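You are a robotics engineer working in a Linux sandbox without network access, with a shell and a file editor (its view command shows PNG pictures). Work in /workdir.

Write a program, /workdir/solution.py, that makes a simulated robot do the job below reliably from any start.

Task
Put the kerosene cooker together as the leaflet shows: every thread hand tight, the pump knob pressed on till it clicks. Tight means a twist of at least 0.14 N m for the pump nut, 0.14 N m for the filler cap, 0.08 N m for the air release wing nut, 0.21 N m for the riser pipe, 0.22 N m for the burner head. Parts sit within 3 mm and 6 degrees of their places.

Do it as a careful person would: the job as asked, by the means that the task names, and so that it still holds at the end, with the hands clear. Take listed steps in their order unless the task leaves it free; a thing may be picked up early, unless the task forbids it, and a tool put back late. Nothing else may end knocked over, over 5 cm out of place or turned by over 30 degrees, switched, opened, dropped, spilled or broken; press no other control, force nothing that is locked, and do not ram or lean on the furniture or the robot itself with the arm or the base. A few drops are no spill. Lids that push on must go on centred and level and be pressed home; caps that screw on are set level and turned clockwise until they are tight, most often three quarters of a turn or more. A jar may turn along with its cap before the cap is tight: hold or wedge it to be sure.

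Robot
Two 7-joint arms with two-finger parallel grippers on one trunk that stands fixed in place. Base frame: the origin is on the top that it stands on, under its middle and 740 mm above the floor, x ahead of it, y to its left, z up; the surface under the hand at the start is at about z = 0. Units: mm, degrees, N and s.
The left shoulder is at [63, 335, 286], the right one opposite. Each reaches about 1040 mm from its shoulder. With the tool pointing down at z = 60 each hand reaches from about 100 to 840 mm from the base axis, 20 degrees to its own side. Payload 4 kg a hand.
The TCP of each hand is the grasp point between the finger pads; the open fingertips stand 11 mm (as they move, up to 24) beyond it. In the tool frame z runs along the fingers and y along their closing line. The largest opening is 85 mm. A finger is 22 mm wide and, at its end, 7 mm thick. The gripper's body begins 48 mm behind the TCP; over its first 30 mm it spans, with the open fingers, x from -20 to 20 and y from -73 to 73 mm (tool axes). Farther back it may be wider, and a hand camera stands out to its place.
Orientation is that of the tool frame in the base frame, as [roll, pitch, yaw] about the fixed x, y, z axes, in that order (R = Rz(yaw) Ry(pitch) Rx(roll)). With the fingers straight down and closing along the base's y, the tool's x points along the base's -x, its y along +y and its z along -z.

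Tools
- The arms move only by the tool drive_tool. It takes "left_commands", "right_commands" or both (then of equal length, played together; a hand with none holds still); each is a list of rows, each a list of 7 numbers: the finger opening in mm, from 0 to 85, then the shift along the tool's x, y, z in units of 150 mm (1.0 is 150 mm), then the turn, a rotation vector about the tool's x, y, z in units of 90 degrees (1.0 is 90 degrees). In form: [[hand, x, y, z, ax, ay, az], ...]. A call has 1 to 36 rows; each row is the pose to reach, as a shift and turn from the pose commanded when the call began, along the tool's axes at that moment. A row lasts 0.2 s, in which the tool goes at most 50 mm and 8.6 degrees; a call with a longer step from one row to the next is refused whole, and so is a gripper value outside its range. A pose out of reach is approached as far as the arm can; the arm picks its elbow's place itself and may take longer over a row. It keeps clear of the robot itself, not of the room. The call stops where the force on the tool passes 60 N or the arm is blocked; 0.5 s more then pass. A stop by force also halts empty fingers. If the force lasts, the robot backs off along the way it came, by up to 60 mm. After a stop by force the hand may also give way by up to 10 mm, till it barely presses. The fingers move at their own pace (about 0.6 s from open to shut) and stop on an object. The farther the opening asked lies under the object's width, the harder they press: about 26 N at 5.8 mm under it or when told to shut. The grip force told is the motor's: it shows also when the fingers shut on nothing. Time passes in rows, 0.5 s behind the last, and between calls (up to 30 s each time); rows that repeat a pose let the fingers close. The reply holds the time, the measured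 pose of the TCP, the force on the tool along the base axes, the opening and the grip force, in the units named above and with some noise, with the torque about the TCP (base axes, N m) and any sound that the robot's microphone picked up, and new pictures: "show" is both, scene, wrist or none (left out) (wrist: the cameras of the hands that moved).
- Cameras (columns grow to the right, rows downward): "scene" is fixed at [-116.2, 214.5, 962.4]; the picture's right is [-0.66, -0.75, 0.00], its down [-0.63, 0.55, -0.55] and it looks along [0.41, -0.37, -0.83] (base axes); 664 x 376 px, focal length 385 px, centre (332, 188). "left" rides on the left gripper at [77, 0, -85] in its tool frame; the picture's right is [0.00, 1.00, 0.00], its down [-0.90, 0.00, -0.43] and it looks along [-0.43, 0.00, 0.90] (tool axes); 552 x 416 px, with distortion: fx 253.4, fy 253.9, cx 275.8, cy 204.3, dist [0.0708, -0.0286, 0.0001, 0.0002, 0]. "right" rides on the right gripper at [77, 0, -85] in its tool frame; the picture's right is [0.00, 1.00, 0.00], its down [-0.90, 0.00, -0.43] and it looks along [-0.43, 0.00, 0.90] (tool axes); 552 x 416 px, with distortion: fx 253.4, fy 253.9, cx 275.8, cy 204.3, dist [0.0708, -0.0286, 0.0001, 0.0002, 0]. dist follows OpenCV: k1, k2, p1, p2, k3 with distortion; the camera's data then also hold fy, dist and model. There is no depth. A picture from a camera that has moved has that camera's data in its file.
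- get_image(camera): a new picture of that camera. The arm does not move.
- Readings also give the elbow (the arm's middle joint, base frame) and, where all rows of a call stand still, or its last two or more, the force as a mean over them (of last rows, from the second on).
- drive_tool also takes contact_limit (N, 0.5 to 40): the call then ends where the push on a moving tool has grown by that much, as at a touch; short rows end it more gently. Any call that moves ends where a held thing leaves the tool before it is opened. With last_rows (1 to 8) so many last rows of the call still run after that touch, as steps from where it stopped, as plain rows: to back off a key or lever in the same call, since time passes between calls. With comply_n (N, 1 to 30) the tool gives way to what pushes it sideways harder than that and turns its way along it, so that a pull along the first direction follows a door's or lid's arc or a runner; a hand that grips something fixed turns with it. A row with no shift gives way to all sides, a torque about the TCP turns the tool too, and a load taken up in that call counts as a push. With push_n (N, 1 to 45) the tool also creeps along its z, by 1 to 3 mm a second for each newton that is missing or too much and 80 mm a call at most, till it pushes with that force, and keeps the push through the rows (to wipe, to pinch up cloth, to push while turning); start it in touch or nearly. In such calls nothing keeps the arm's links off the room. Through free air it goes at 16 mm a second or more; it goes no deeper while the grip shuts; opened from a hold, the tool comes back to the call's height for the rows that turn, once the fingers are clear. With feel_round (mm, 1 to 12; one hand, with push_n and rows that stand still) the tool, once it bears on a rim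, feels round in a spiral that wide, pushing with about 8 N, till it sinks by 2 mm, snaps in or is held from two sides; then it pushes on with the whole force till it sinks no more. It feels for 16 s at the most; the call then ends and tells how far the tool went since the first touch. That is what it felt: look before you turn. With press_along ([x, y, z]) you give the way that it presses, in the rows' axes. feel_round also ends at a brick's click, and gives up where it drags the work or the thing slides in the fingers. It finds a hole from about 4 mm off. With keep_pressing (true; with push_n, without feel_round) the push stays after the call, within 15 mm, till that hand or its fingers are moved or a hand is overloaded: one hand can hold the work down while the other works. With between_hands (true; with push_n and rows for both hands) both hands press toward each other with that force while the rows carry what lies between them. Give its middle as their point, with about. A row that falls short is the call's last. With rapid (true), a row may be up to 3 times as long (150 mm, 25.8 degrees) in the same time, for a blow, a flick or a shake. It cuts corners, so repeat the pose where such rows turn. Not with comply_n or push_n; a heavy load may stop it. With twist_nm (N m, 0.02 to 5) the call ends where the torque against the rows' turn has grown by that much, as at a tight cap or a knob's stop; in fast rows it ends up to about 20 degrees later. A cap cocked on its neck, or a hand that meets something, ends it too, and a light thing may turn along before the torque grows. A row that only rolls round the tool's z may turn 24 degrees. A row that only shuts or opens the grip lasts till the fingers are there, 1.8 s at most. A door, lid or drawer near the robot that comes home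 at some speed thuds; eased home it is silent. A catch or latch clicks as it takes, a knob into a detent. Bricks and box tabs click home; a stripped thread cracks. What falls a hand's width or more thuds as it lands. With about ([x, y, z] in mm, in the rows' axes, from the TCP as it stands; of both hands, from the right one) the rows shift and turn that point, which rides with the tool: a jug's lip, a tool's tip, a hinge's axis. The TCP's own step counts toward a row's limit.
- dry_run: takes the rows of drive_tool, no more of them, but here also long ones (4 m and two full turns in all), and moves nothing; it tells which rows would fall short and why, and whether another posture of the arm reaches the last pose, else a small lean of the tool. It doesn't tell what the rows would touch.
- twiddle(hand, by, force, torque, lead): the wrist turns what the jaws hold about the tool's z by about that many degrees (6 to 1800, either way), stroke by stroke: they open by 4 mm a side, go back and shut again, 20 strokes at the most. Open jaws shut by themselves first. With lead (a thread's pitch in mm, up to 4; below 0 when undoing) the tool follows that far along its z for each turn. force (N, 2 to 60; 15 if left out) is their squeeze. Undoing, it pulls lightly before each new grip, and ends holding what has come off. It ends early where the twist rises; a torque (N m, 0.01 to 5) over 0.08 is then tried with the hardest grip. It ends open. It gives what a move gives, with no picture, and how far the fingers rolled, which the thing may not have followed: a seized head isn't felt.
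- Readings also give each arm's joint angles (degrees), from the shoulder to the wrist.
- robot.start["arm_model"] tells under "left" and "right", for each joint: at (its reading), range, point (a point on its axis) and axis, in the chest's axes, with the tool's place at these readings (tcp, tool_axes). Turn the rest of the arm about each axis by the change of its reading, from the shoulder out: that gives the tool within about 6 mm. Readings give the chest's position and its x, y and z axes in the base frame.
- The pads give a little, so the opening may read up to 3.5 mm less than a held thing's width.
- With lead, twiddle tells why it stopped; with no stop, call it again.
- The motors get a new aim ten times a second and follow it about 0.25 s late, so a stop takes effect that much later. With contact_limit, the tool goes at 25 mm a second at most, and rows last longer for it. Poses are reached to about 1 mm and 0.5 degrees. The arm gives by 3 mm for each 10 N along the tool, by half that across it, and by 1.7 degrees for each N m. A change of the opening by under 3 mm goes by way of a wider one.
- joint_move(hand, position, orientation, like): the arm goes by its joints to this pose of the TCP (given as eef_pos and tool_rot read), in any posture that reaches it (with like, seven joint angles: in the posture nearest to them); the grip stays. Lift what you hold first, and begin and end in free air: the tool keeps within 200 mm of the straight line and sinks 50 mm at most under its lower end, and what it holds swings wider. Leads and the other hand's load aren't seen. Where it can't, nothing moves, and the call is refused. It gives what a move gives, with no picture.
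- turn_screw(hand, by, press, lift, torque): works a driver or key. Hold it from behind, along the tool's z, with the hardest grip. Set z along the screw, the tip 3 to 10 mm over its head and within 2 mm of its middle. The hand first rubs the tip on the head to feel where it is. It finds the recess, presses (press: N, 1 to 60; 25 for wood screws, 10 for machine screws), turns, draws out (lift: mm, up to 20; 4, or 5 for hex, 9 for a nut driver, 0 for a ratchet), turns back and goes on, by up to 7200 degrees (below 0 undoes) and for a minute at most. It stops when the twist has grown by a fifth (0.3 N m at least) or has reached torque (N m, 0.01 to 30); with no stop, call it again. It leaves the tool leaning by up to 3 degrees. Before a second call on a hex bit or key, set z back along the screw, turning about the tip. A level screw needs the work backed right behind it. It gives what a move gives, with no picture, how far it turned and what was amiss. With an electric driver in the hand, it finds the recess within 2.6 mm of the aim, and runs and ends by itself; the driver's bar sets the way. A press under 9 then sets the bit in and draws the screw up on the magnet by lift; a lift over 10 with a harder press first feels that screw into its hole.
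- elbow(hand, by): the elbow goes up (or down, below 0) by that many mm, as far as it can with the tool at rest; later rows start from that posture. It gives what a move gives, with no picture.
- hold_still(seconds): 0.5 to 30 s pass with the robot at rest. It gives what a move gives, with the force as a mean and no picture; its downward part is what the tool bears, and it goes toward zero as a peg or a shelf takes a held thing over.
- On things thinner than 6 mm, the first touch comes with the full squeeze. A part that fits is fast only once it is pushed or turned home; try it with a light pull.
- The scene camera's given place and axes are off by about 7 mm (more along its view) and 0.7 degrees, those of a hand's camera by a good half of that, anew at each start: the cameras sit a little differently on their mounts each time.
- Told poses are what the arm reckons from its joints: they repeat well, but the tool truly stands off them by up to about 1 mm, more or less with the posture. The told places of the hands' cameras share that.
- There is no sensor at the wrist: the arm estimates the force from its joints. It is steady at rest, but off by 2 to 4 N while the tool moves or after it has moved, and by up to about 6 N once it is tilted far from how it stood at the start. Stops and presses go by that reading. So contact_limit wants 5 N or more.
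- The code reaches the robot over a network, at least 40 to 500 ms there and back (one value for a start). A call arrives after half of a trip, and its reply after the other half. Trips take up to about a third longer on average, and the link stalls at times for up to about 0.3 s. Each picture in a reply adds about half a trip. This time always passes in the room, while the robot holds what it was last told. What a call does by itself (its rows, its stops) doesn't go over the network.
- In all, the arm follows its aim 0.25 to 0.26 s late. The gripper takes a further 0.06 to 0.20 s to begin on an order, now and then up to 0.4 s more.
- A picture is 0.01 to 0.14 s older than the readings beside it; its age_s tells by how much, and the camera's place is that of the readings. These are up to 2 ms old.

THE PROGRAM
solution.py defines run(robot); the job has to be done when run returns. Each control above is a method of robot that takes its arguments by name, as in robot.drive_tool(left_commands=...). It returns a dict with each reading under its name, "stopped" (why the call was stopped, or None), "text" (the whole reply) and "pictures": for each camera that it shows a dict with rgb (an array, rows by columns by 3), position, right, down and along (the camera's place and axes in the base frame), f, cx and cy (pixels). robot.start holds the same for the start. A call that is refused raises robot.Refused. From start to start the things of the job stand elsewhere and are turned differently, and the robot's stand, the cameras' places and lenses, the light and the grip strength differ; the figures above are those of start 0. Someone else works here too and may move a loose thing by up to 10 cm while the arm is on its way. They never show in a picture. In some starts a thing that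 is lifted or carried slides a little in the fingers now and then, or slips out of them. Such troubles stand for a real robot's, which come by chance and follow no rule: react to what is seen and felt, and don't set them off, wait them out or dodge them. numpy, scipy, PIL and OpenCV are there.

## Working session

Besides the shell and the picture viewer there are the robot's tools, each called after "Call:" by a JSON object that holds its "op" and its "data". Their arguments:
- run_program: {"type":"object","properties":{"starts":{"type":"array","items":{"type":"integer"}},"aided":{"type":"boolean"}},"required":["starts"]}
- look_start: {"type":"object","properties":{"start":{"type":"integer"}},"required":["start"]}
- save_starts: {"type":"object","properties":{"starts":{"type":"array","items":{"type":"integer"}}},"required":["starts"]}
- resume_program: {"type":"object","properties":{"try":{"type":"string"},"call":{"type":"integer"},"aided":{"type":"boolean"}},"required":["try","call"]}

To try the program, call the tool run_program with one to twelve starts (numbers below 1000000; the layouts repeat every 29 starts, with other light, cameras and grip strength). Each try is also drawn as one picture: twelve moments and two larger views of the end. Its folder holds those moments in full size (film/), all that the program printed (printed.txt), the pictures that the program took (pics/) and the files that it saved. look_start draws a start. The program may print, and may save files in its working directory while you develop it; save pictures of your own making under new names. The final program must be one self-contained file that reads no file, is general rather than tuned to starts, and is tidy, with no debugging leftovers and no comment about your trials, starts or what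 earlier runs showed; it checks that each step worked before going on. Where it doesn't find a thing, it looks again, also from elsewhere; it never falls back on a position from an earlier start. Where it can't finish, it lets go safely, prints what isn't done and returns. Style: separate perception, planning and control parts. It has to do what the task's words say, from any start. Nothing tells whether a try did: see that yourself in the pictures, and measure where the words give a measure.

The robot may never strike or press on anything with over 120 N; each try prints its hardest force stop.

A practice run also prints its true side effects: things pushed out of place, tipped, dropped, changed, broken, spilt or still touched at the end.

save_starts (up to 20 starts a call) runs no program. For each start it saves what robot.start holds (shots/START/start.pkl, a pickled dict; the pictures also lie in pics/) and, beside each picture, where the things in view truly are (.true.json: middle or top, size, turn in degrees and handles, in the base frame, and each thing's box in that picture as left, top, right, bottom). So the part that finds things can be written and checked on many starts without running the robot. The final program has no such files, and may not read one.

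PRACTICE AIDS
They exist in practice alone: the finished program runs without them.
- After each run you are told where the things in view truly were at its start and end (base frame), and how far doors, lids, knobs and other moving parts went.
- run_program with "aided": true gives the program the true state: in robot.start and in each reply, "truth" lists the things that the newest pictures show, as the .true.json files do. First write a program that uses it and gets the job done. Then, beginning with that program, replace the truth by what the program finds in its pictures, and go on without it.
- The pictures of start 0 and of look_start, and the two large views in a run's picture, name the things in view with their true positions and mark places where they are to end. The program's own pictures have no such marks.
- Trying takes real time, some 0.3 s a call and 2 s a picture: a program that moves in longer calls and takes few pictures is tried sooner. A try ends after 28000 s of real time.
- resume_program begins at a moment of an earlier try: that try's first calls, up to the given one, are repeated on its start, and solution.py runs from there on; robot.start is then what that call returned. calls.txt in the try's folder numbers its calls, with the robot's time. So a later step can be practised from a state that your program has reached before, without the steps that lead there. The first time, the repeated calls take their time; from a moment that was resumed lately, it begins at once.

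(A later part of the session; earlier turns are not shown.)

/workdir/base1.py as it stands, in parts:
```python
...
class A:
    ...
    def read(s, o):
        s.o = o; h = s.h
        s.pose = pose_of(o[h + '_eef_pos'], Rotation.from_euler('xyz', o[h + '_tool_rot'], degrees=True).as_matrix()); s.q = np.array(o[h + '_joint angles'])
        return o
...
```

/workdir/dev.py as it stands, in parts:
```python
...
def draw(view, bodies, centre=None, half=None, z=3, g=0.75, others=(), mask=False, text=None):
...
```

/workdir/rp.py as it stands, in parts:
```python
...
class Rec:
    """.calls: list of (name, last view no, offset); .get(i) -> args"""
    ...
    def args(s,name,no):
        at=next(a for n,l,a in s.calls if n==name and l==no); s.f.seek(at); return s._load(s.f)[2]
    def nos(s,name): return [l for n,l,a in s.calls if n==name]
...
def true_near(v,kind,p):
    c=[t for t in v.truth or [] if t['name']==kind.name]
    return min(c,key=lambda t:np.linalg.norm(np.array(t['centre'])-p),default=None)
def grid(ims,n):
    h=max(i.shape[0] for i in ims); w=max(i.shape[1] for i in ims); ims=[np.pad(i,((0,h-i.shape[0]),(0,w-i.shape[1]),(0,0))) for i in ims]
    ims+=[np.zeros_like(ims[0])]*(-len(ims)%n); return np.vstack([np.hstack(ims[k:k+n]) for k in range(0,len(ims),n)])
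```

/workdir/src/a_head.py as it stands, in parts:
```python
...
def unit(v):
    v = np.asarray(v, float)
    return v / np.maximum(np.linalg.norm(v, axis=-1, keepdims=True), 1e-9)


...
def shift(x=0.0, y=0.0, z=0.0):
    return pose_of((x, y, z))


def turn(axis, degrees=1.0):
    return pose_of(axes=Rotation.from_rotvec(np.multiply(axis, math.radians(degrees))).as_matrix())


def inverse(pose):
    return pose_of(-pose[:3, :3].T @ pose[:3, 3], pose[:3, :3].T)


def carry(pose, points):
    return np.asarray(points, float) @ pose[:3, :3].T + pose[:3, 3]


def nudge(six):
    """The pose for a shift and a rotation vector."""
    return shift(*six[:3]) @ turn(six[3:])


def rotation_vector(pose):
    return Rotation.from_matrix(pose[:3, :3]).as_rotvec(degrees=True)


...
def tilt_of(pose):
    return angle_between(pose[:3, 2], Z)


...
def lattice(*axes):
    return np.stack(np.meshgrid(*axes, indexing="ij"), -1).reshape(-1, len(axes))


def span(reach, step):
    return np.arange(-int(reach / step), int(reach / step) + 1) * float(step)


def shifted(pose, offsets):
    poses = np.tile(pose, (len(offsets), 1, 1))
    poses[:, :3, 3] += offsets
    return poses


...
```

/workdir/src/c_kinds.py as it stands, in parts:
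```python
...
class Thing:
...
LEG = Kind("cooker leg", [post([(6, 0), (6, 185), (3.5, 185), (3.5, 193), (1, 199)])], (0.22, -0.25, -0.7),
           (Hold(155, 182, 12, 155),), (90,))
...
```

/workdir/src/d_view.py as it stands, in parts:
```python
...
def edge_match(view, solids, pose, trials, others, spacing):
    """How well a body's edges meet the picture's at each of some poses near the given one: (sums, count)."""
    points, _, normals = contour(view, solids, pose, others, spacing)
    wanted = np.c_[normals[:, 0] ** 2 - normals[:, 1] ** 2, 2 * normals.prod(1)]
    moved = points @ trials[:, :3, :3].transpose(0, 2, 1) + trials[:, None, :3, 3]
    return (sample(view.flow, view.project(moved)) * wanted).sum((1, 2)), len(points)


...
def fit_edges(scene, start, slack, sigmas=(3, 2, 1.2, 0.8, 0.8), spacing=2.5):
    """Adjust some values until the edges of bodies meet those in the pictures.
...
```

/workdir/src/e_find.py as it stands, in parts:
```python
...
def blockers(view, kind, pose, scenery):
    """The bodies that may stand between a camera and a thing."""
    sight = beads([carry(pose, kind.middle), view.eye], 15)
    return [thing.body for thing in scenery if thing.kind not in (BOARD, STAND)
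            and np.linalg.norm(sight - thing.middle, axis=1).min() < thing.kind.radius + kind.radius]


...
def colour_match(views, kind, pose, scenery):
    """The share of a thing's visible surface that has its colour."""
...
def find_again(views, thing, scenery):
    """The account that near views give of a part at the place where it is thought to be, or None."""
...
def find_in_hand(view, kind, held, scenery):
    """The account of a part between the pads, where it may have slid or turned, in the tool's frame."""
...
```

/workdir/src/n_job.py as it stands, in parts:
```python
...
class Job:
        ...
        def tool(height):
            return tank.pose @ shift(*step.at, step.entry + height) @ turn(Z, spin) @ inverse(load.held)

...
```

View /workdir/tmp/a.png

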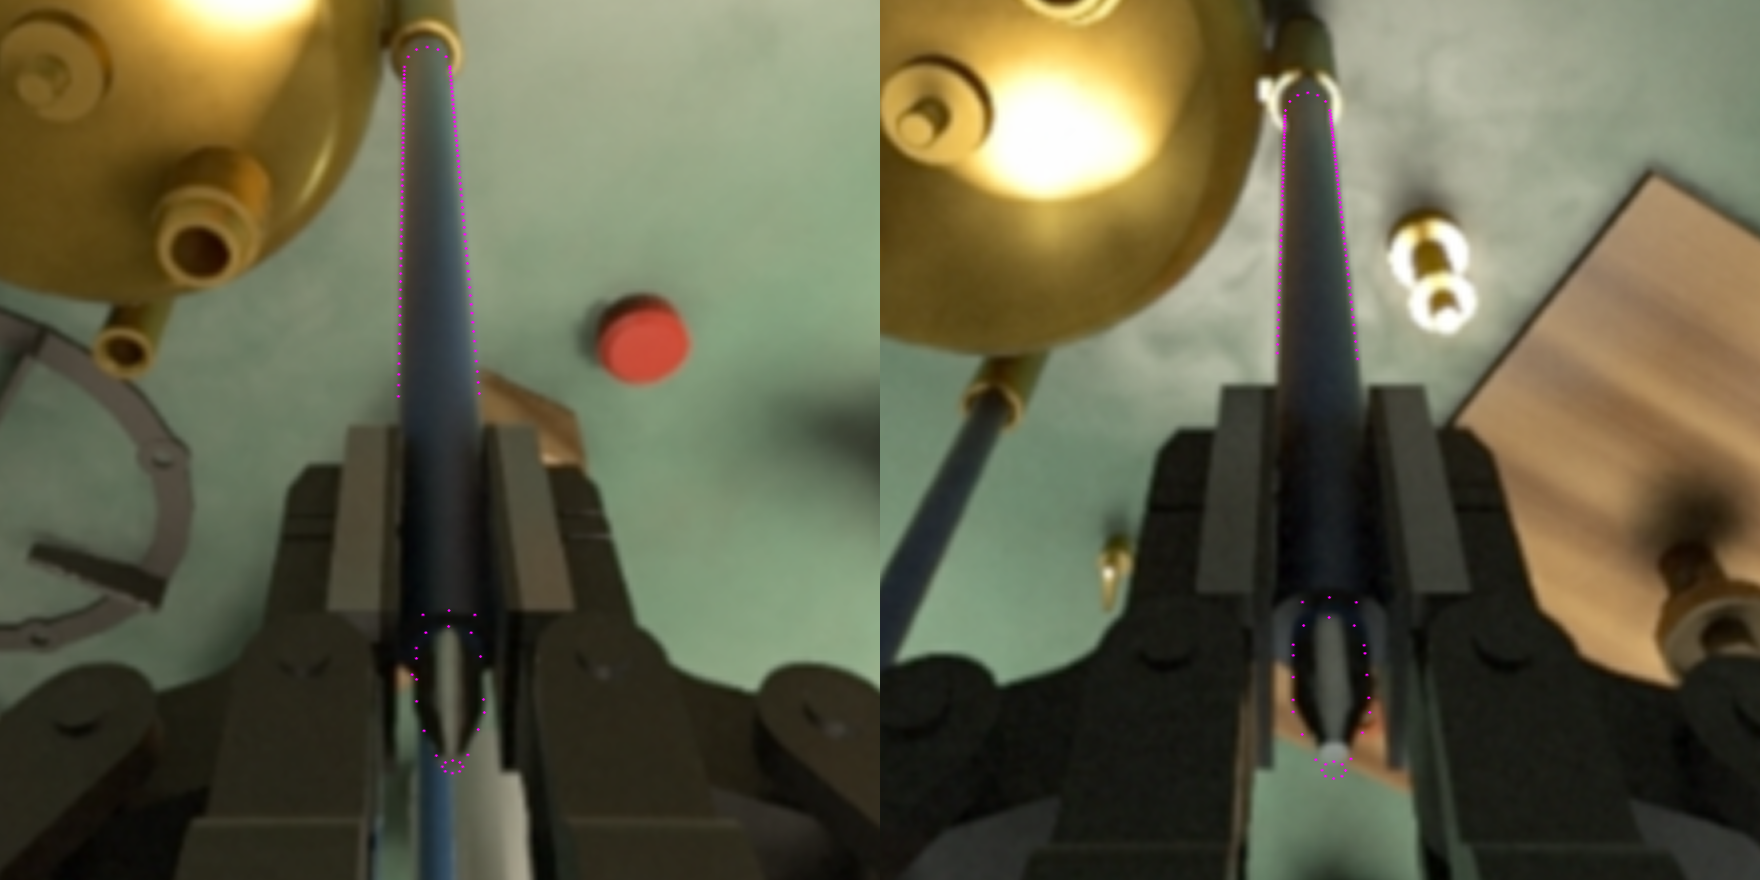

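```bash
cd /workdir; cat > h2.py <<'EOF'
exec(open('rp.py').read())
for run in sys.argv[1:]:
  R=Rec(run); print(run)
  for no in R.nos('find_in_hand'):
    view,kind,held,sc=R.args('find_in_hand',no); r=find_in_hand(view,kind,held,sc); P=view.tool@r.pose
    t=true_near(view,kind,carry(P,kind.middle))
    if t: print(' ',no,kind.name[-8:],'q%.2f'%r.quality,'true mid',carry(inverse(view.tool),t['centre']).round(1),'prior',carry(held,kind.middle).round(1),'est',carry(r.pose,kind.middle).round(1),'tilt',t['tilt'],'%.1f'%tilt_of(P))
EOF
python h2.py 018_start3 018_start0 018_start9 | cut -c1-150
cat > h3.py <<'EOF'
exec(open('rp.py').read())
R=Rec('018_start4'); ims=[]
for no in (47,48,51):
    views,thing,sc=R.args('find_again',no); r=find_again(views,thing,sc); v=views[-1]
    ims.append(draw(v,[(LEG.solids,r.pose)],z=1,text='%d q%.2f'%(no,r.quality))); ims.append(draw(v,[(LEG.solids,r.pose)],carry(r.pose,[0,0,5]),34,z=6))
for no in (29,34,49):
    view,kind,held,sc=R.args('find_in_hand',no); P=view.tool@held; ims.append(draw(view,[(kind.solids,P)],carry(P,[0,0,5]),25,z=8))
cv2.imwrite('tmp/a.png',grid(ims,3))
EOF
python h3.py
```

```text
018_start3
  42 oker leg q0.74 true mid [-0.   0.2 78.6] prior [ 0.4 -0.  79.1] est [ 0.2  0.  79.1] tilt 0 0.5
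  43 oker leg q0.74 true mid [ 1.   0.7 78.6] prior [ 0.2  0.  79.1] est [ 0.   0.  79.1] tilt 0 0.6
  44 oker leg q0.75 true mid [ 0.2  0.2 79.4] prior [ 0.   0.  79.1] est [ 0.1  0.1 79.1] tilt 1 0.2
  45 oker leg q0.76 true mid [ 0.3  0.2 79.2] prior [ 0.1  0.1 79.1] est [ 0.   0.1 79.1] tilt 1 0.3
  49 oker leg q0.68 true mid [ 1.4  0.8 79.3] prior [ 1.3 -0.  79.4] est [ 0.  -0.1 79.4] tilt 1 0.3
  50 oker leg q0.68 true mid [ 1.2  0.8 78.4] prior [ 0.  -0.1 79.4] est [-0.7 -0.2 79.4] tilt 0 0.3
  51 oker leg q0.68 true mid [ 1.4  0.9 79.1] prior [-0.7 -0.2 79.4] est [-1.2 -0.1 79.4] tilt 0 0.6
  52 oker leg q0.72 true mid [ 1.4  0.3 79.2] prior [-1.2 -0.1 79.4] est [-1.  -0.1 79.4] tilt 1 0.2
  53 oker leg q0.67 true mid [ 1.6  0.5 76.9] prior [-1.  -0.1 79.4] est [-1.1  0.  79.4] tilt 1 0.4
  54 oker leg q0.75 true mid [ 1.1  0.1 76.9] prior [-1.1  0.  79.4] est [-1.4 -0.  79.4] tilt 1 0.5
  55 oker leg q0.70 true mid [ 0.6  0.1 71.7] prior [-1.4 -0.  79.4] est [-1.7  0.2 79.4] tilt 0 0.2
  56 oker leg q0.67 true mid [-0.3  0.7 72. ] prior [-1.7  0.2 79.4] est [-1.8  0.2 79.4] tilt 0 0.2
  57 oker leg q0.76 true mid [-0.4  0.3 69.6] prior [-1.8  0.2 79.4] est [-2.7 -0.1 79.4] tilt 1 0.6
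  60 oker leg q0.72 true mid [ 1.9  0.7 79.6] prior [ 0.3 -0.  79.8] est [-0.6 -0.1 79.8] tilt 1 0.2
  61 oker leg q0.68 true mid [ 1.1  0.5 79.1] prior [-0.6 -0.1 79.8] est [-0.7 -0.1 79.8] tilt 0 0.3
  62 oker leg q0.72 true mid [ 1.6  0.3 78.8] prior [-0.7 -0.1 79.8] est [-1.  -0.1 79.8] tilt 0 0.2
  63 oker leg q0.71 true mid [ 1.2  0.4 79. ] prior [-1.  -0.1 79.8] est [-1.1 -0.1 79.8] tilt 0 0.3
  64 oker leg q0.66 true mid [ 0.6  0.  76.8] prior [-1.1 -0.1 79.8] est [-1.   0.1 79.8] tilt 0 0.1
  65 oker leg q0.67 true mid [ 0.9  0.4 77.3] prior [-1.   0.1 79.8] est [-1.2  0.  79.8] tilt 0 0.1
  66 oker leg q0.75 true mid [-0.4  0.5 74.7] prior [-1.2  0.  79.8] est [-2.   0.1 79.8] tilt 1 0.3
  67 oker leg q0.71 true mid [-0.1  0.4 75.3] prior [-2.   0.1 79.8] est [-2.4  0.1 79.8] tilt 1 0.3
  68 oker leg q0.74 true mid [-2.3  0.5 75. ] prior [-2.4  0.1 79.8] est [-4.   0.1 79.8] tilt 3 0.6
018_start0
  27 e washer q0.52 true mid [ 0.4  0.2 19.7] prior [ 1.   0.  20.3] est [ 0.6 -0.1 20.3] tilt 1 0.1
  28 e washer q0.54 true mid [ 0.9  0.9 20.1] prior [ 0.6 -0.1 20.3] est [ 0.4 -0.1 20.3] tilt 1 0.2
  33 ser pipe q0.63 true mid [25.3  0.5 18.1] prior [24.6  0.  19.8] est [24.5 -0.  19.8] tilt 93 94.1
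  36 ser pipe q0.52 true mid [14.2  0.6  6.6] prior [13.5  0.   8.4] est [12.5  0.1  8.4] tilt 1 0.3
  39 ser pipe q0.65 true mid [-0.2  0.4 -4.7] prior [ 0.1  0.  -4.8] est [-0.   0.3 -4.8] tilt 0 0.1
  40 ser pipe q0.68 true mid [ 0.1  0.2 -4.2] prior [-0.   0.3 -4.8] est [-0.1  0.4 -4.8] tilt 0 0.1
  68 rner cap q0.65 true mid [ 1.4  0.  22.2] prior [ 0.3  0.  22.6] est [ 0.2 -0.  22.6] tilt 0 0.0
  69 rner cap q0.70 true mid [ 1.2 -0.2 22.9] prior [ 0.2 -0.  22.6] est [ 0.3  0.  22.6] tilt 0 0.0
  73 rner cap q0.72 true mid [ 0.2  0.  18.6] prior [-0.8  0.  18.5] est [-1.7  0.1 20.5] tilt 0 2.2
  74 rner cap q0.68 true mid [-0.   0.1 18.7] prior [-1.7  0.1 20.5] est [-1.8  0.1 20.5] tilt 2 0.2
  75 rner cap q0.66 true mid [-0.1 -0.1 18.2] prior [-1.8  0.1 20.5] est [-1.3  0.1 20.5] tilt 4 0.2
  76 rner cap q0.63 true mid [-0.5  0.  18.6] prior [-1.3  0.1 20.5] est [-1.2  0.2 20.5] tilt 4 0.3
  77 rner cap q0.76 true mid [-0.5 -0.7 16.9] prior [-1.2  0.2 20.5] est [-1.9  0.2 18.5] tilt 0 1.9
  78 rner cap q0.72 true mid [ 0.   0.3 16.8] prior [-1.9  0.2 18.5] est [-1.9  0.2 18.5] tilt 2 0.2
018_start9
  26 e washer q0.54 true mid [-0.  -0.4 20.2] prior [ 0.  0. 20.] est [ 0.1 -0.  20. ] tilt 2 0.1
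  27 e washer q0.53 true mid [ 0.5  0.  19.8] prior [ 0.1 -0.  20. ] est [ 0.6 -0.1 20. ] tilt 2 0.3
  31 ser pipe q0.71 true mid [-0.3  0.4 -3.9] prior [-0.1  0.  -5. ] est [ 0.9  0.1 -5. ] tilt 0 0.2
  32 ser pipe q0.72 true mid [-0.3 -0.2 -4. ] prior [ 0.9  0.1 -5. ] est [ 0.9  0.2 -5. ] tilt 0 0.2
  36 ing dish q0.49 true mid [ 0.3 -0.4 15. ] prior [-0.3  0.  15.5] est [-0.3 -0.1 15.5] tilt 1 0.0
  37 ing dish q0.44 true mid [ 0.2 -0.9 15.1] prior [-0.3 -0.1 15.5] est [-0.3 -0.1 15.5] tilt 1 0.0
  54 rner cap q0.67 true mid [ 0.5  0.2 25. ] prior [-0.1  0.  22.2] est [-1.3  0.  26.9] tilt 1 4.8
  55 rner cap q0.70 true mid [ 0.3 -0.2 25.1] prior [-1.3  0.  26.9] est [-1.2  0.  26.9] tilt 4 0.2
  56 rner cap q0.63 true mid [ 0.1 -1.  25.3] prior [-1.2  0.  26.9] est [-1.4 -0.  26.9] tilt 4 0.2
```

View /workdir/tmp/a.png

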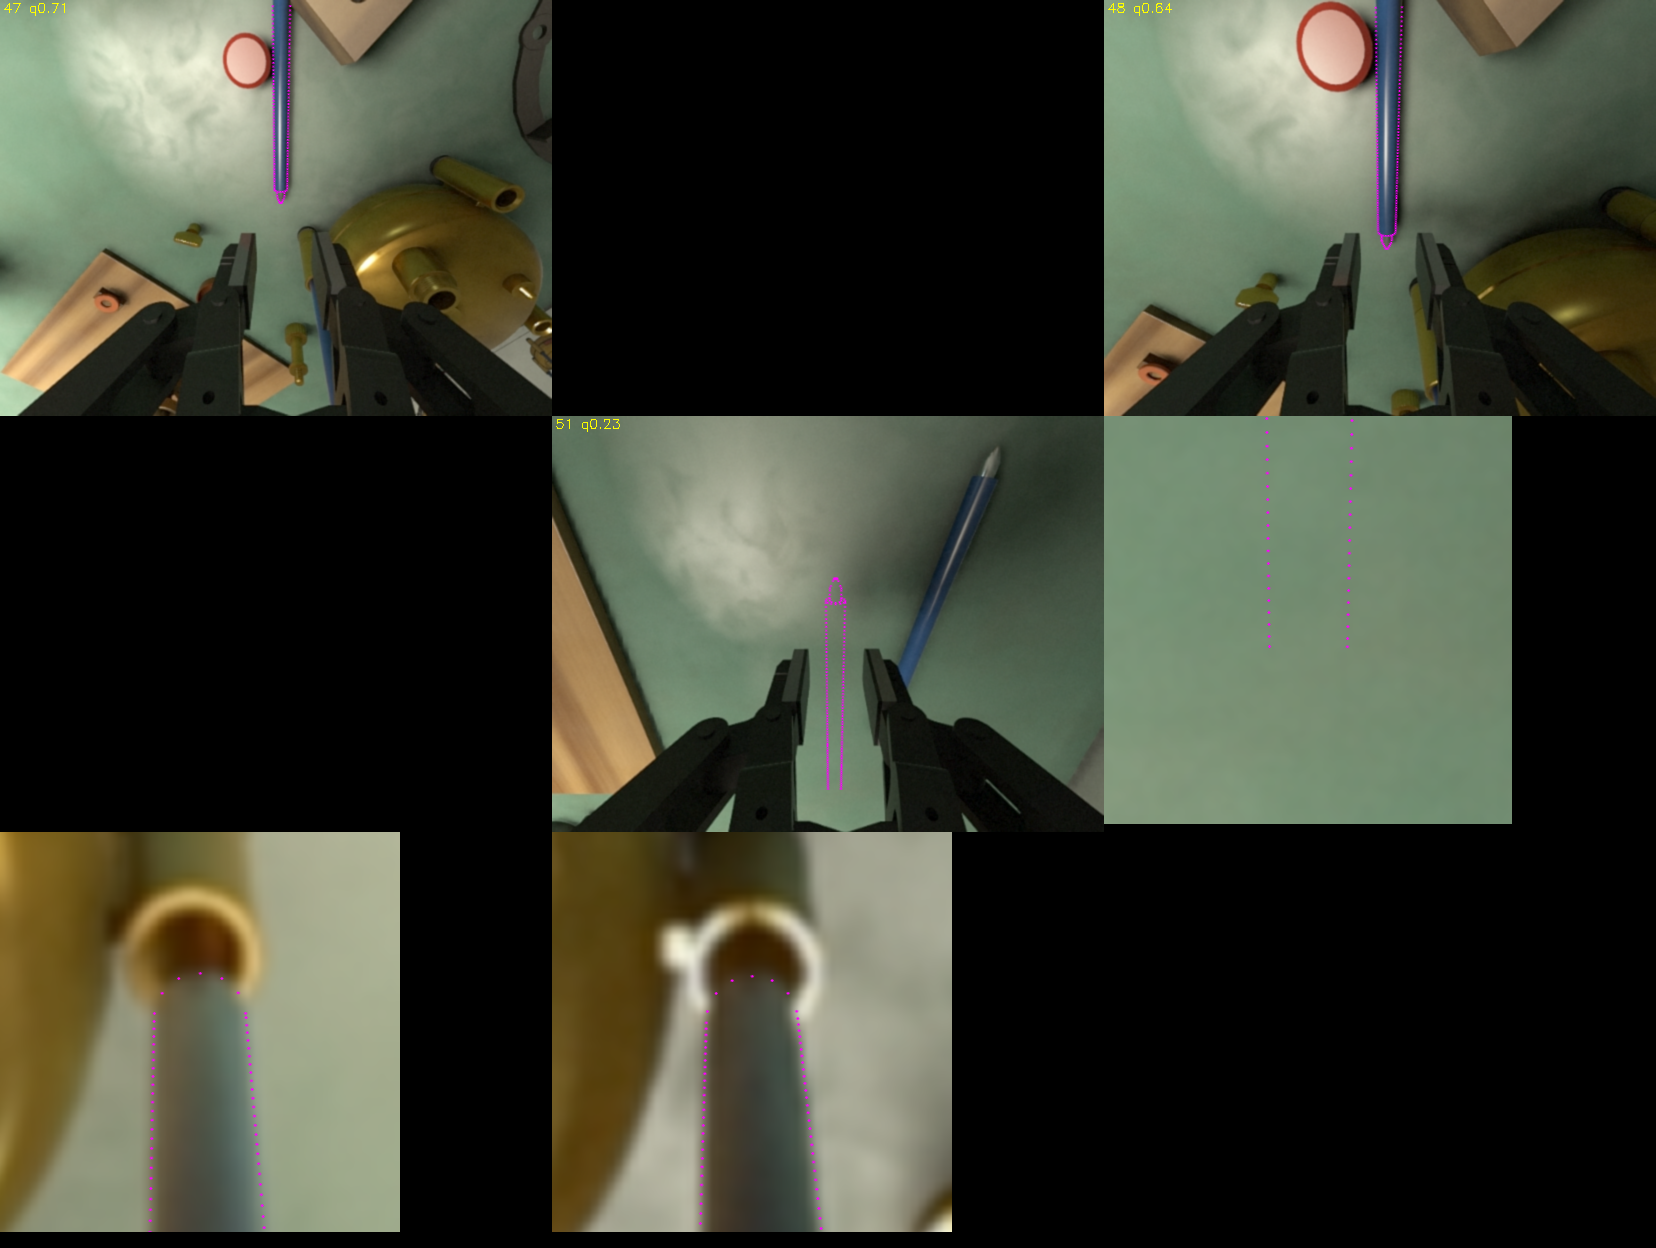

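```bash
cd /workdir; cat > h4.py <<'EOF'
exec(open('rp.py').read())
ims=[]
for run,nos in (('018_start14',(28,29,63)),('018_start9',(49,52,53)),('018_start0',(42,44,46,47,52,57))):
  R=Rec(run)
  for no in nos:
    views,thing,sc=R.args('find_again',no); r=find_again(views,thing,sc); v=views[-1]
    cm=colour_match(views,r.kind,r.pose,sc)
    half=int(1.5*r.kind.radius*253/np.linalg.norm(v.eye-r.middle))
    ims.append(cv2.resize(draw(v,[(r.kind.solids,r.pose)],r.middle,half,z=6),(420,420))); cv2.putText(ims[-1],'%d q%.2f c%.2f t%.0f'%(no,r.quality,cm,tilt_of(r.pose)),(3,15),0,0.6,(0,255,255),1)
cv2.imwrite('tmp/a.png',grid(ims,4))
EOF
python h4.py
```

```text
(no output)
```

View /workdir/tmp/a.png

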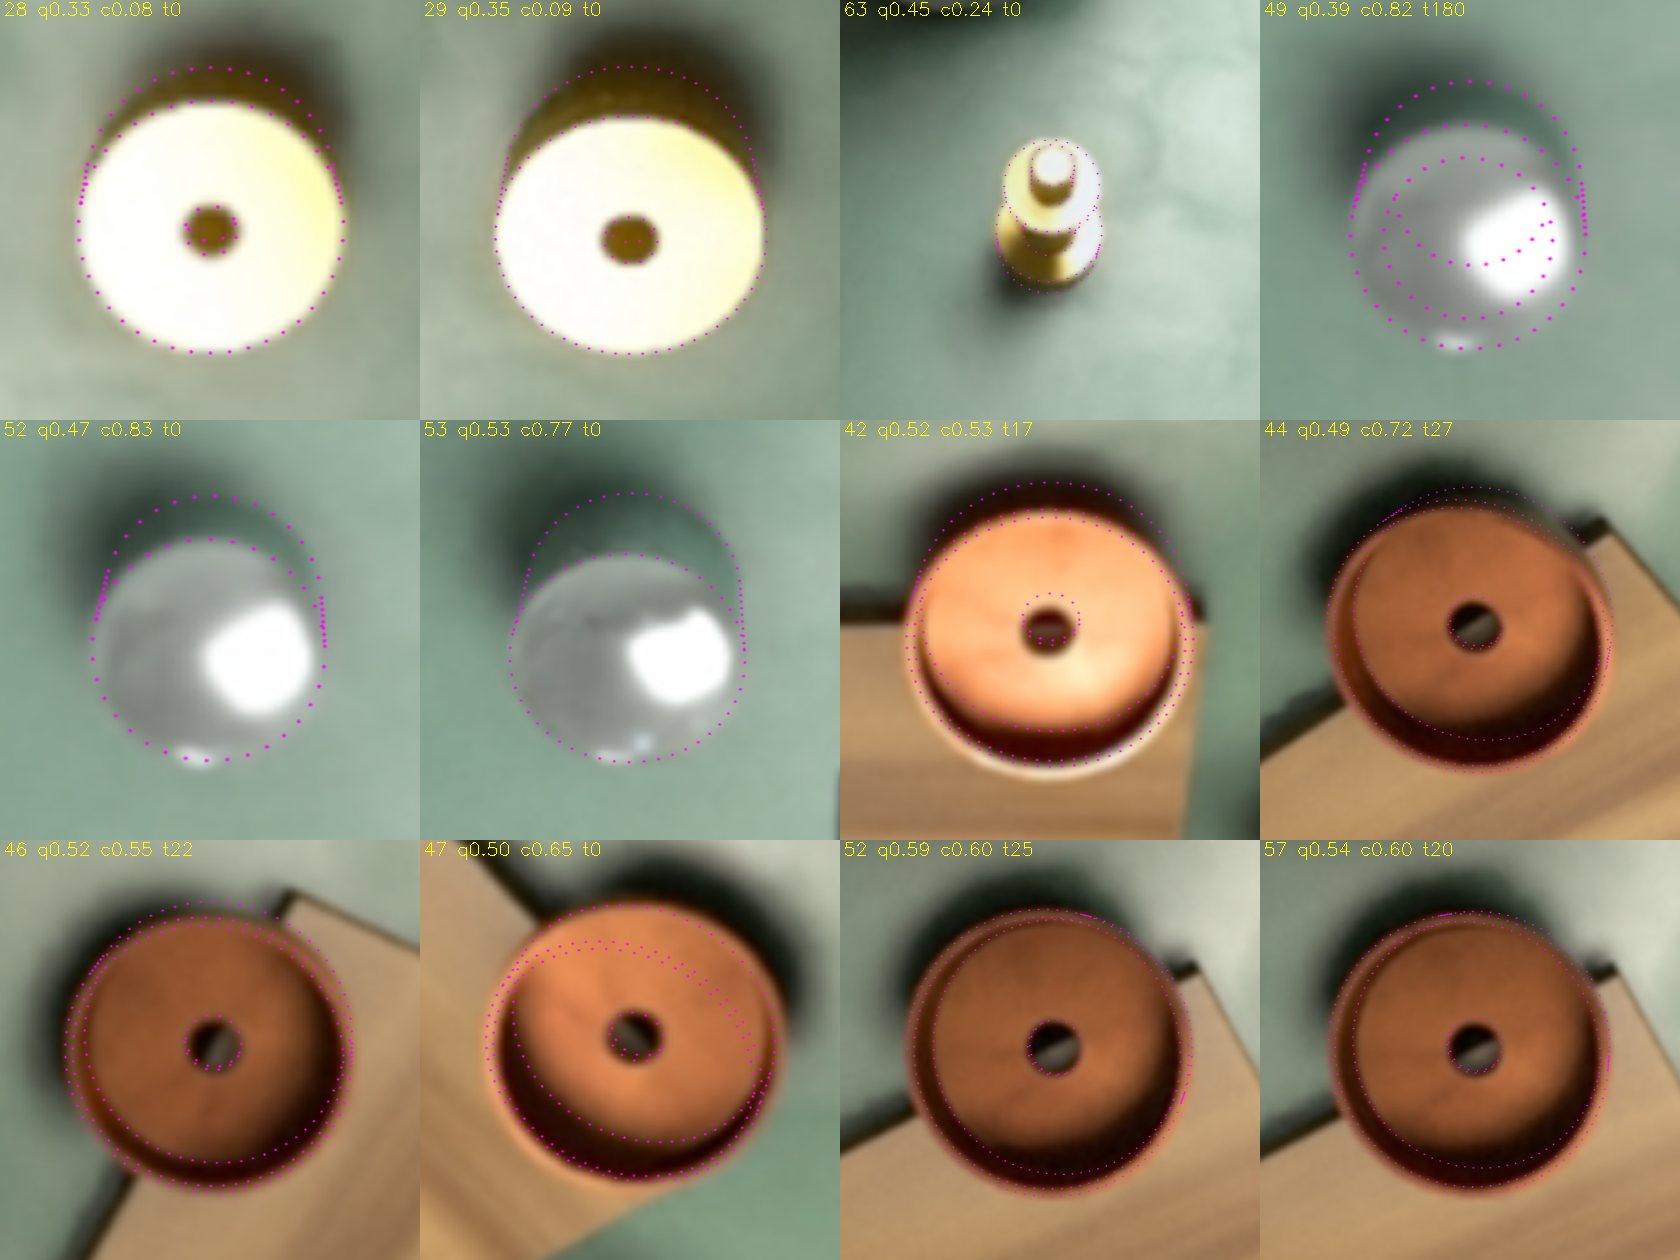

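```bash
cd /workdir; cp -r src old/src_018; cat > h5.py <<'EOF'
exec(open('rp.py').read())
def accounts(view, kind, held, scenery):
    front = blockers(view, kind, view.tool @ held, scenery)
    def appraised(trials, slack):
        pose = trials[np.argmax(edge_match(view, kind.solids, view.tool @ held, view.tool @ trials, (), 3)[0])]
        fit = fit_edges(lambda v: [(view, kind.solids, view.tool @ nudge(v[:6]) @ np.diag([1, 1 + v[6], 1, 1]) @ pose, front)], np.zeros(7), [*slack, 0.01, 0.05],sigmas=(2,1.2,.8,.8))
        return Thing(kind, nudge(fit.values[:6]) @ pose, fit.support, fit.count)
    down = unit(-view.tool[2, :3] * [1, 0, 1])
    lean = 0.3 if kind.radius > 38 else 0.02
    A=appraised(held[None],[0.3,0.3,0.3,lean/2,lean/2])
    B=appraised(shifted(held,np.outer(np.arange(-12,16,0.5),down)),[0.2,0.3,0.8,lean/2,lean/2])
    step=min(2.5,100/kind.radius*1.0)
    C=appraised(np.array([shift(x, 0, z) @ turn(Y, angle) @ held for x, z, angle in lattice(span(6, 1), np.arange(-8, 17), span(8*step, step))]),[1,0.3,1,lean/2,1])
    return A,B,C
for run in sys.argv[1:]:
  R=Rec(run); print(run); last=None
  for no in R.nos('find_in_hand'):
    view,kind,held,sc=R.args('find_in_hand',no)
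    if abs(held[1,3])<1e-6: nominal=held
    t0=time.time(); acc=accounts(view,kind,nominal,sc)
    t=true_near(view,kind,carry(view.tool@held,kind.middle))
    m=carry(nominal,kind.middle); f=lambda v:'(%4.1f %4.1f)'%(v[0],v[2])
    print(' ',no,kind.name[-8:],'true',f(carry(inverse(view.tool),t['centre'])-m) if t else '     -     ',t and t['tilt'],' | '.join('q%.2f '%a.quality+f(a.middle-m)+' r%4.1f'%rotation_vector(a.pose@inverse(nominal))[1] for a in acc),'n%d'%acc[0].edges)
EOF
python h5.py 018_start3 018_start0 018_start9 018_start14| cut -c1-150
```

```text
018_start3
  42 oker leg true (-0.4 -0.5) 0 q0.74 (-0.0 -0.1) r 0.0 | q0.73 ( 0.0 -1.2) r 0.0 | q0.68 (-4.8  0.8) r-1.4 n136
  43 oker leg true ( 0.6 -0.5) 0 q0.71 (-0.0 -0.0) r 0.0 | q0.60 ( 0.0 -1.2) r 0.0 | q0.66 (-3.8 -1.1) r-2.2 n137
  44 oker leg true (-0.2  0.3) 1 q0.72 (-0.0 -0.0) r 0.0 | q0.73 ( 0.0 -1.2) r 0.0 | q0.68 (-4.8  0.8) r-1.4 n138
  45 oker leg true (-0.1  0.1) 1 q0.73 (-0.0 -0.1) r 0.0 | q0.64 (-0.0 -1.2) r 0.0 | q0.71 (-4.3  0.9) r-1.0 n138
  49 oker leg true ( 0.1 -0.1) 1 q0.40 ( 0.0  0.0) r-0.0 | q0.57 ( 0.0 -1.4) r 0.0 | q0.70 (-8.7 -2.3) r-5.5 n32
  50 oker leg true (-0.2 -1.0) 0 q0.65 ( 0.0  0.0) r 0.0 | q0.68 ( 0.0 -1.4) r 0.0 | q0.67 (-8.3 -2.3) r-5.2 n135
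  51 oker leg true ( 0.0 -0.3) 0 q0.41 ( 0.0 -0.0) r 0.0 | q0.55 ( 0.0 -1.2) r 0.0 | q0.66 (-9.5 -2.4) r-6.1 n22
  52 oker leg true ( 0.1 -0.2) 1 q0.71 ( 0.0  0.0) r 0.0 | q0.63 ( 0.0 -1.1) r 0.0 | q0.60 (-8.3 -1.2) r-4.7 n134
  53 oker leg true ( 0.3 -2.5) 1 q0.36 ( 0.0  0.0) r 0.0 | q0.46 ( 0.0 -3.4) r 0.0 | q0.66 (-5.6 -1.7) r-2.2 n22
  54 oker leg true (-0.3 -2.5) 1 q0.29 ( 0.0  0.0) r-0.0 | q0.47 ( 0.0 -3.4) r-0.0 | q0.74 (-5.5 -2.7) r-2.8 n21
  55 oker leg true (-0.7 -7.7) 0 q0.62 ( 0.0  0.0) r-0.0 | q0.62 ( 0.1 -7.4) r-0.0 | q0.69 (-5.4 -2.0) r 0.4 n131
  56 oker leg true (-1.6 -7.4) 0 q0.34 ( 0.0  0.0) r 0.0 | q0.68 ( 0.0 -7.4) r-0.0 | q0.61 (-6.6 13.4) r-6.6 n27
  57 oker leg true (-1.7 -9.8) 1 q0.29 ( 0.0  0.0) r-0.0 | q0.46 ( 0.1 -10.1) r-0.0 | q0.76 (-6.8 13.9) r-1.4 n17
  60 oker leg true ( 1.6 -0.2) 1 q0.70 (-0.1 -0.1) r-0.0 | q0.71 (-0.0 -0.7) r-0.0 | q0.68 (-6.6 -2.3) r-4.8 n132
  61 oker leg true ( 0.8 -0.7) 0 q0.55 ( 0.0 -0.0) r 0.0 | q0.70 ( 0.0 -0.7) r 0.0 | q0.69 (-7.7 -2.4) r-5.5 n33
  62 oker leg true ( 1.3 -1.0) 0 q0.72 (-0.0 -0.0) r-0.0 | q0.72 (-0.0 -0.5) r-0.0 | q0.66 (-7.5 -1.1) r-4.9 n132
  63 oker leg true ( 0.9 -0.8) 0 q0.61 ( 0.1 -0.0) r 0.0 | q0.73 ( 0.0 -0.5) r 0.0 | q0.65 (-7.3 -3.3) r-6.0 n32
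  64 oker leg true ( 0.3 -3.0) 0 q0.67 (-0.0  0.0) r-0.0 | q0.69 ( 0.0 -2.5) r 0.0 | q0.67 (-2.0 -1.9) r-0.8 n133
  65 oker leg true ( 0.6 -2.5) 0 q0.70 (-0.0  0.0) r-0.0 | q0.73 ( 0.0 -2.3) r-0.0 | q0.62 (-6.4 -4.1) r-4.7 n132
  66 oker leg true (-0.7 -5.1) 1 q0.29 ( 0.0 -0.0) r 0.0 | q0.40 ( 0.0 -3.9) r-0.0 | q0.73 (-4.2 -4.8) r-3.2 n22
  67 oker leg true (-0.4 -4.5) 1 q0.38 ( 0.0  0.0) r 0.0 | q0.50 ( 0.0 -3.9) r-0.0 | q0.71 (-4.3 -4.9) r-3.2 n30
  68 oker leg true (-2.6 -4.8) 3 q0.45 ( 0.0 -0.0) r 0.0 | q0.50 ( 0.0 -2.6) r 0.0 | q0.77 (-6.4  0.1) r-2.0 n21
018_start0
  27 e washer true (-0.6 -0.6) 1 q0.50 (-0.2 -0.1) r-0.0 | q0.52 ( 0.0 -0.4) r 0.0 | q0.49 (-8.9 11.2) r-19.9 n104
  28 e washer true (-0.1 -0.2) 1 q0.54 (-0.1 -0.1) r-0.0 | q0.57 (-0.0 -0.5) r 0.0 | q0.59 (-5.5  6.7) r-12.4 n103
  33 ser pipe true ( 0.8 -1.7) 93 q0.70 (-0.0 -0.1) r 0.0 | q0.70 ( 0.0 -0.1) r 0.0 | q0.71 ( 0.2 -0.4) r 0.3 n234
  36 ser pipe true ( 0.8 -1.8) 1 q0.52 (-0.4 -0.3) r-0.0 | q0.50 (-1.3  0.3) r 0.0 | q0.56 ( 0.1 -1.5) r 0.6 n175
  39 ser pipe true (-0.3  0.1) 0 q0.66 (-0.0 -0.1) r 0.0 | q0.67 (-0.0 -0.1) r 0.0 | q0.68 (-0.1  0.0) r 0.4 n211
  40 ser pipe true (-0.0  0.6) 0 q0.69 (-0.1 -0.0) r 0.0 | q0.69 (-0.0 -0.1) r 0.0 | q0.69 (-0.3  0.2) r 0.3 n210
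  63 ner head true      -      None q0.49 (-0.2 -0.1) r 0.0 | q0.50 (-0.1 -0.3) r 0.0 | q0.60 (-1.5  2.6) r 0.7 n286
  64 ner head true      -      None q0.48 (-0.2 -0.1) r 0.0 | q0.49 (-0.1 -0.3) r 0.0 | q0.57 (-1.9  3.0) r 0.3 n286
  68 rner cap true ( 1.2 -0.4) 0 q0.69 ( 0.0 -0.1) r 0.0 | q0.70 ( 0.0 -0.1) r 0.0 | q0.71 ( 0.2 -0.4) r 0.2 n66
  69 rner cap true ( 1.0  0.3) 0 q0.71 ( 0.0 -0.1) r 0.0 | q0.72 ( 0.0 -0.1) r 0.0 | q0.74 ( 0.4 -0.5) r 0.3 n67
  73 rner cap true ( 1.0  0.1) 0 q0.40 ( 0.3  0.2) r 0.0 | q0.46 ( 0.0  1.0) r-0.0 | q0.72 (-0.6  1.5) r 2.1 n84
  74 rner cap true ( 0.8  0.2) 2 q0.48 ( 0.4  0.3) r 0.0 | q0.45 ( 0.1  1.0) r 0.0 | q0.69 (-0.7  1.6) r 2.2 n84
  75 rner cap true ( 0.7 -0.3) 4 q0.46 ( 0.3  0.2) r 0.0 | q0.66 ( 0.0  1.6) r-0.0 | q0.70 (-1.5  1.7) r 6.8 n107
  76 rner cap true ( 0.3  0.1) 4 q0.37 ( 0.2  0.1) r 0.0 | q0.60 ( 0.0  1.6) r-0.0 | q0.68 (-0.5  0.7) r 7.5 n108
  77 rner cap true ( 0.3 -1.6) 0 q0.59 (-0.2 -0.3) r-0.0 | q0.58 (-0.0 -0.6) r-0.0 | q0.70 (-2.3  1.0) r 2.5 n84
  78 rner cap true ( 0.8 -1.7) 2 q0.56 (-0.2 -0.2) r-0.0 | q0.55 (-0.0 -0.5) r-0.0 | q0.70 (-2.3  1.0) r 2.4 n86
018_start9
  26 e washer true (-0.1  0.2) 2 q0.55 ( 0.0  0.0) r 0.0 | q0.52 (-0.0  0.7) r-0.0 | q0.56 (-7.8 11.9) r-20.0 n94
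  27 e washer true ( 0.4 -0.2) 2 q0.53 ( 0.2  0.1) r 0.0 | q0.53 (-0.0  0.8) r-0.0 | q0.56 (-3.5  5.5) r-12.5 n94
  31 ser pipe true (-0.3  1.1) 0 q0.72 ( 0.4  0.4) r-0.0 | q0.73 ( 0.0  1.0) r 0.0 | q0.73 (-0.1  1.1) r 0.3 n209
  32 ser pipe true (-0.2  1.0) 0 q0.73 ( 0.4  0.4) r-0.0 | q0.73 (-0.0  1.0) r 0.0 | q0.74 (-0.1  1.2) r 0.3 n209
  36 ing dish true ( 0.6 -0.5) 1 q0.49 (-0.0  0.0) r-0.0 | q0.49 (-0.0 -0.0) r-0.0 | q0.52 (-0.9  1.1) r-0.6 n308
  37 ing dish true ( 0.5 -0.4) 1 q0.45 (-0.0  0.0) r-0.0 | q0.45 (-0.0 -0.0) r-0.0 | q0.53 (-2.2  1.9) r 0.9 n310
  43 ner head true      -      None q0.51 ( 0.0  0.1) r-0.0 | q0.51 (-0.0  0.2) r-0.0 | q0.53 ( 0.0 -0.6) r-1.4 n327
  46 ner head true      -      None q0.49 (-0.1 -0.1) r-0.0 | q0.53 (-0.1  1.4) r 0.0 | q0.62 (-0.6  2.1) r 0.7 n311
  47 ner head true      -      None q0.49 (-0.0 -0.1) r-0.0 | q0.52 (-0.1  1.4) r 0.0 | q0.62 (-0.7  2.2) r 0.7 n308
  54 rner cap true ( 0.6  2.8) 1 q0.24 ( 0.1  0.1) r 0.0 | q0.66 ( 0.0  3.3) r 0.0 | q0.61 (-1.8  5.6) r 5.0 n61
  55 rner cap true ( 0.3  2.8) 4 q0.24 ( 0.1  0.1) r 0.0 | q0.77 ( 0.2  2.8) r 0.0 | q0.71 (-0.5  3.6) r 2.8 n61
  56 rner cap true ( 0.1  3.0) 4 q0.32 ( 0.2  0.1) r 0.0 | q0.75 ( 0.2  2.8) r 0.0 | q0.77 ( 0.1  3.0) r 0.1 n61
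018_start14
  25  plunger true (-0.6 -0.1) 1 q0.54 (-0.0 -0.0) r-0.0 | q0.84 (-0.1 -5.8) r-0.0 | q0.86 (-0.9 -1.2) r-2.5 n73
  26  plunger true (-0.5 -0.3) 2 q0.63 (-0.1 -0.0) r-0.0 | q0.66 ( 0.2 -4.1) r-0.0 | q0.79 (-0.9 -1.2) r-2.6 n73
  50 ump knob true (-0.2  0.3) 0 q0.69 (-0.2 -0.1) r-0.0 | q0.71 (-0.0 -0.6) r-0.0 | q0.70 (-1.1  0.9) r-0.3 n110
  51 ump knob true (-0.5 -0.3) 0 q0.70 (-0.2 -0.1) r-0.0 | q0.71 (-0.0 -0.5) r-0.0 | q0.71 (-1.0  0.8) r-0.3 n110
  55 ller cap true (-0.8  0.4) 0 q0.72 ( 0.1  0.1) r-0.0 | q0.72 (-0.0  0.3) r-0.0 | q0.73 (-0.2  0.5) r-0.4 n151
  56 ller cap true (-0.7  0.1) 0 q0.68 ( 0.1  0.1) r 0.0 | q0.69 ( 0.0  0.3) r-0.0 | q0.69 ( 0.0  0.3) r-0.1 n150
  60 e washer true (-0.2 -0.5) 0 q0.59 (-0.1 -0.0) r-0.0 | q0.60 ( 0.0  0.6) r 0.0 | q0.63 (-5.4  8.6) r-12.5 n97
  61 e washer true (-0.3  0.1) 0 q0.59 ( 0.0  0.0) r 0.0 | q0.59 (-0.0  0.8) r-0.0 | q0.63 (-4.8  7.4) r-12.6 n96
  65 ser pipe true ( 0.1  0.6) 0 q0.70 ( 0.0  0.0) r 0.0 | q0.70 ( 0.3 -0.3) r 0.0 | q0.71 ( 0.8 -0.9) r 0.2 n92
  68 ser pipe true (-0.0 -0.2) 0 q0.64 (-0.1 -0.1) r 0.0 | q0.64 (-0.0 -0.2) r 0.0 | q0.63 (-0.9  0.8) r 0.4 n197
  69 ser pipe true (-0.3 -0.4) 0 q0.65 (-0.1 -0.1) r 0.0 | q0.65 (-0.0 -0.2) r 0.0 | q0.66 (-0.2  0.1) r 0.2 n196
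```

```bash
cd /workdir; cat > h6.py <<'EOF'
exec(open('rp.py').read())
ims=[]
for run,nos in (('018_start0',(73,63,27,68)),('018_start9',(46,36,54)),('018_start14',(25,))):
  R=Rec(run)
  for no in nos:
    view,kind,held,sc=R.args('find_in_hand',no); P=view.tool@held; c=carry(P,kind.middle)
    half=int(1.25*kind.radius*253/np.linalg.norm(view.eye-c))
    ims.append(cv2.resize(draw(view,[(kind.solids,P)],c,half,z=5,g=0.55),(450,450)))
cv2.imwrite('tmp/a.png',grid(ims,4))
EOF
python h6.py
```

```text
(no output)
```

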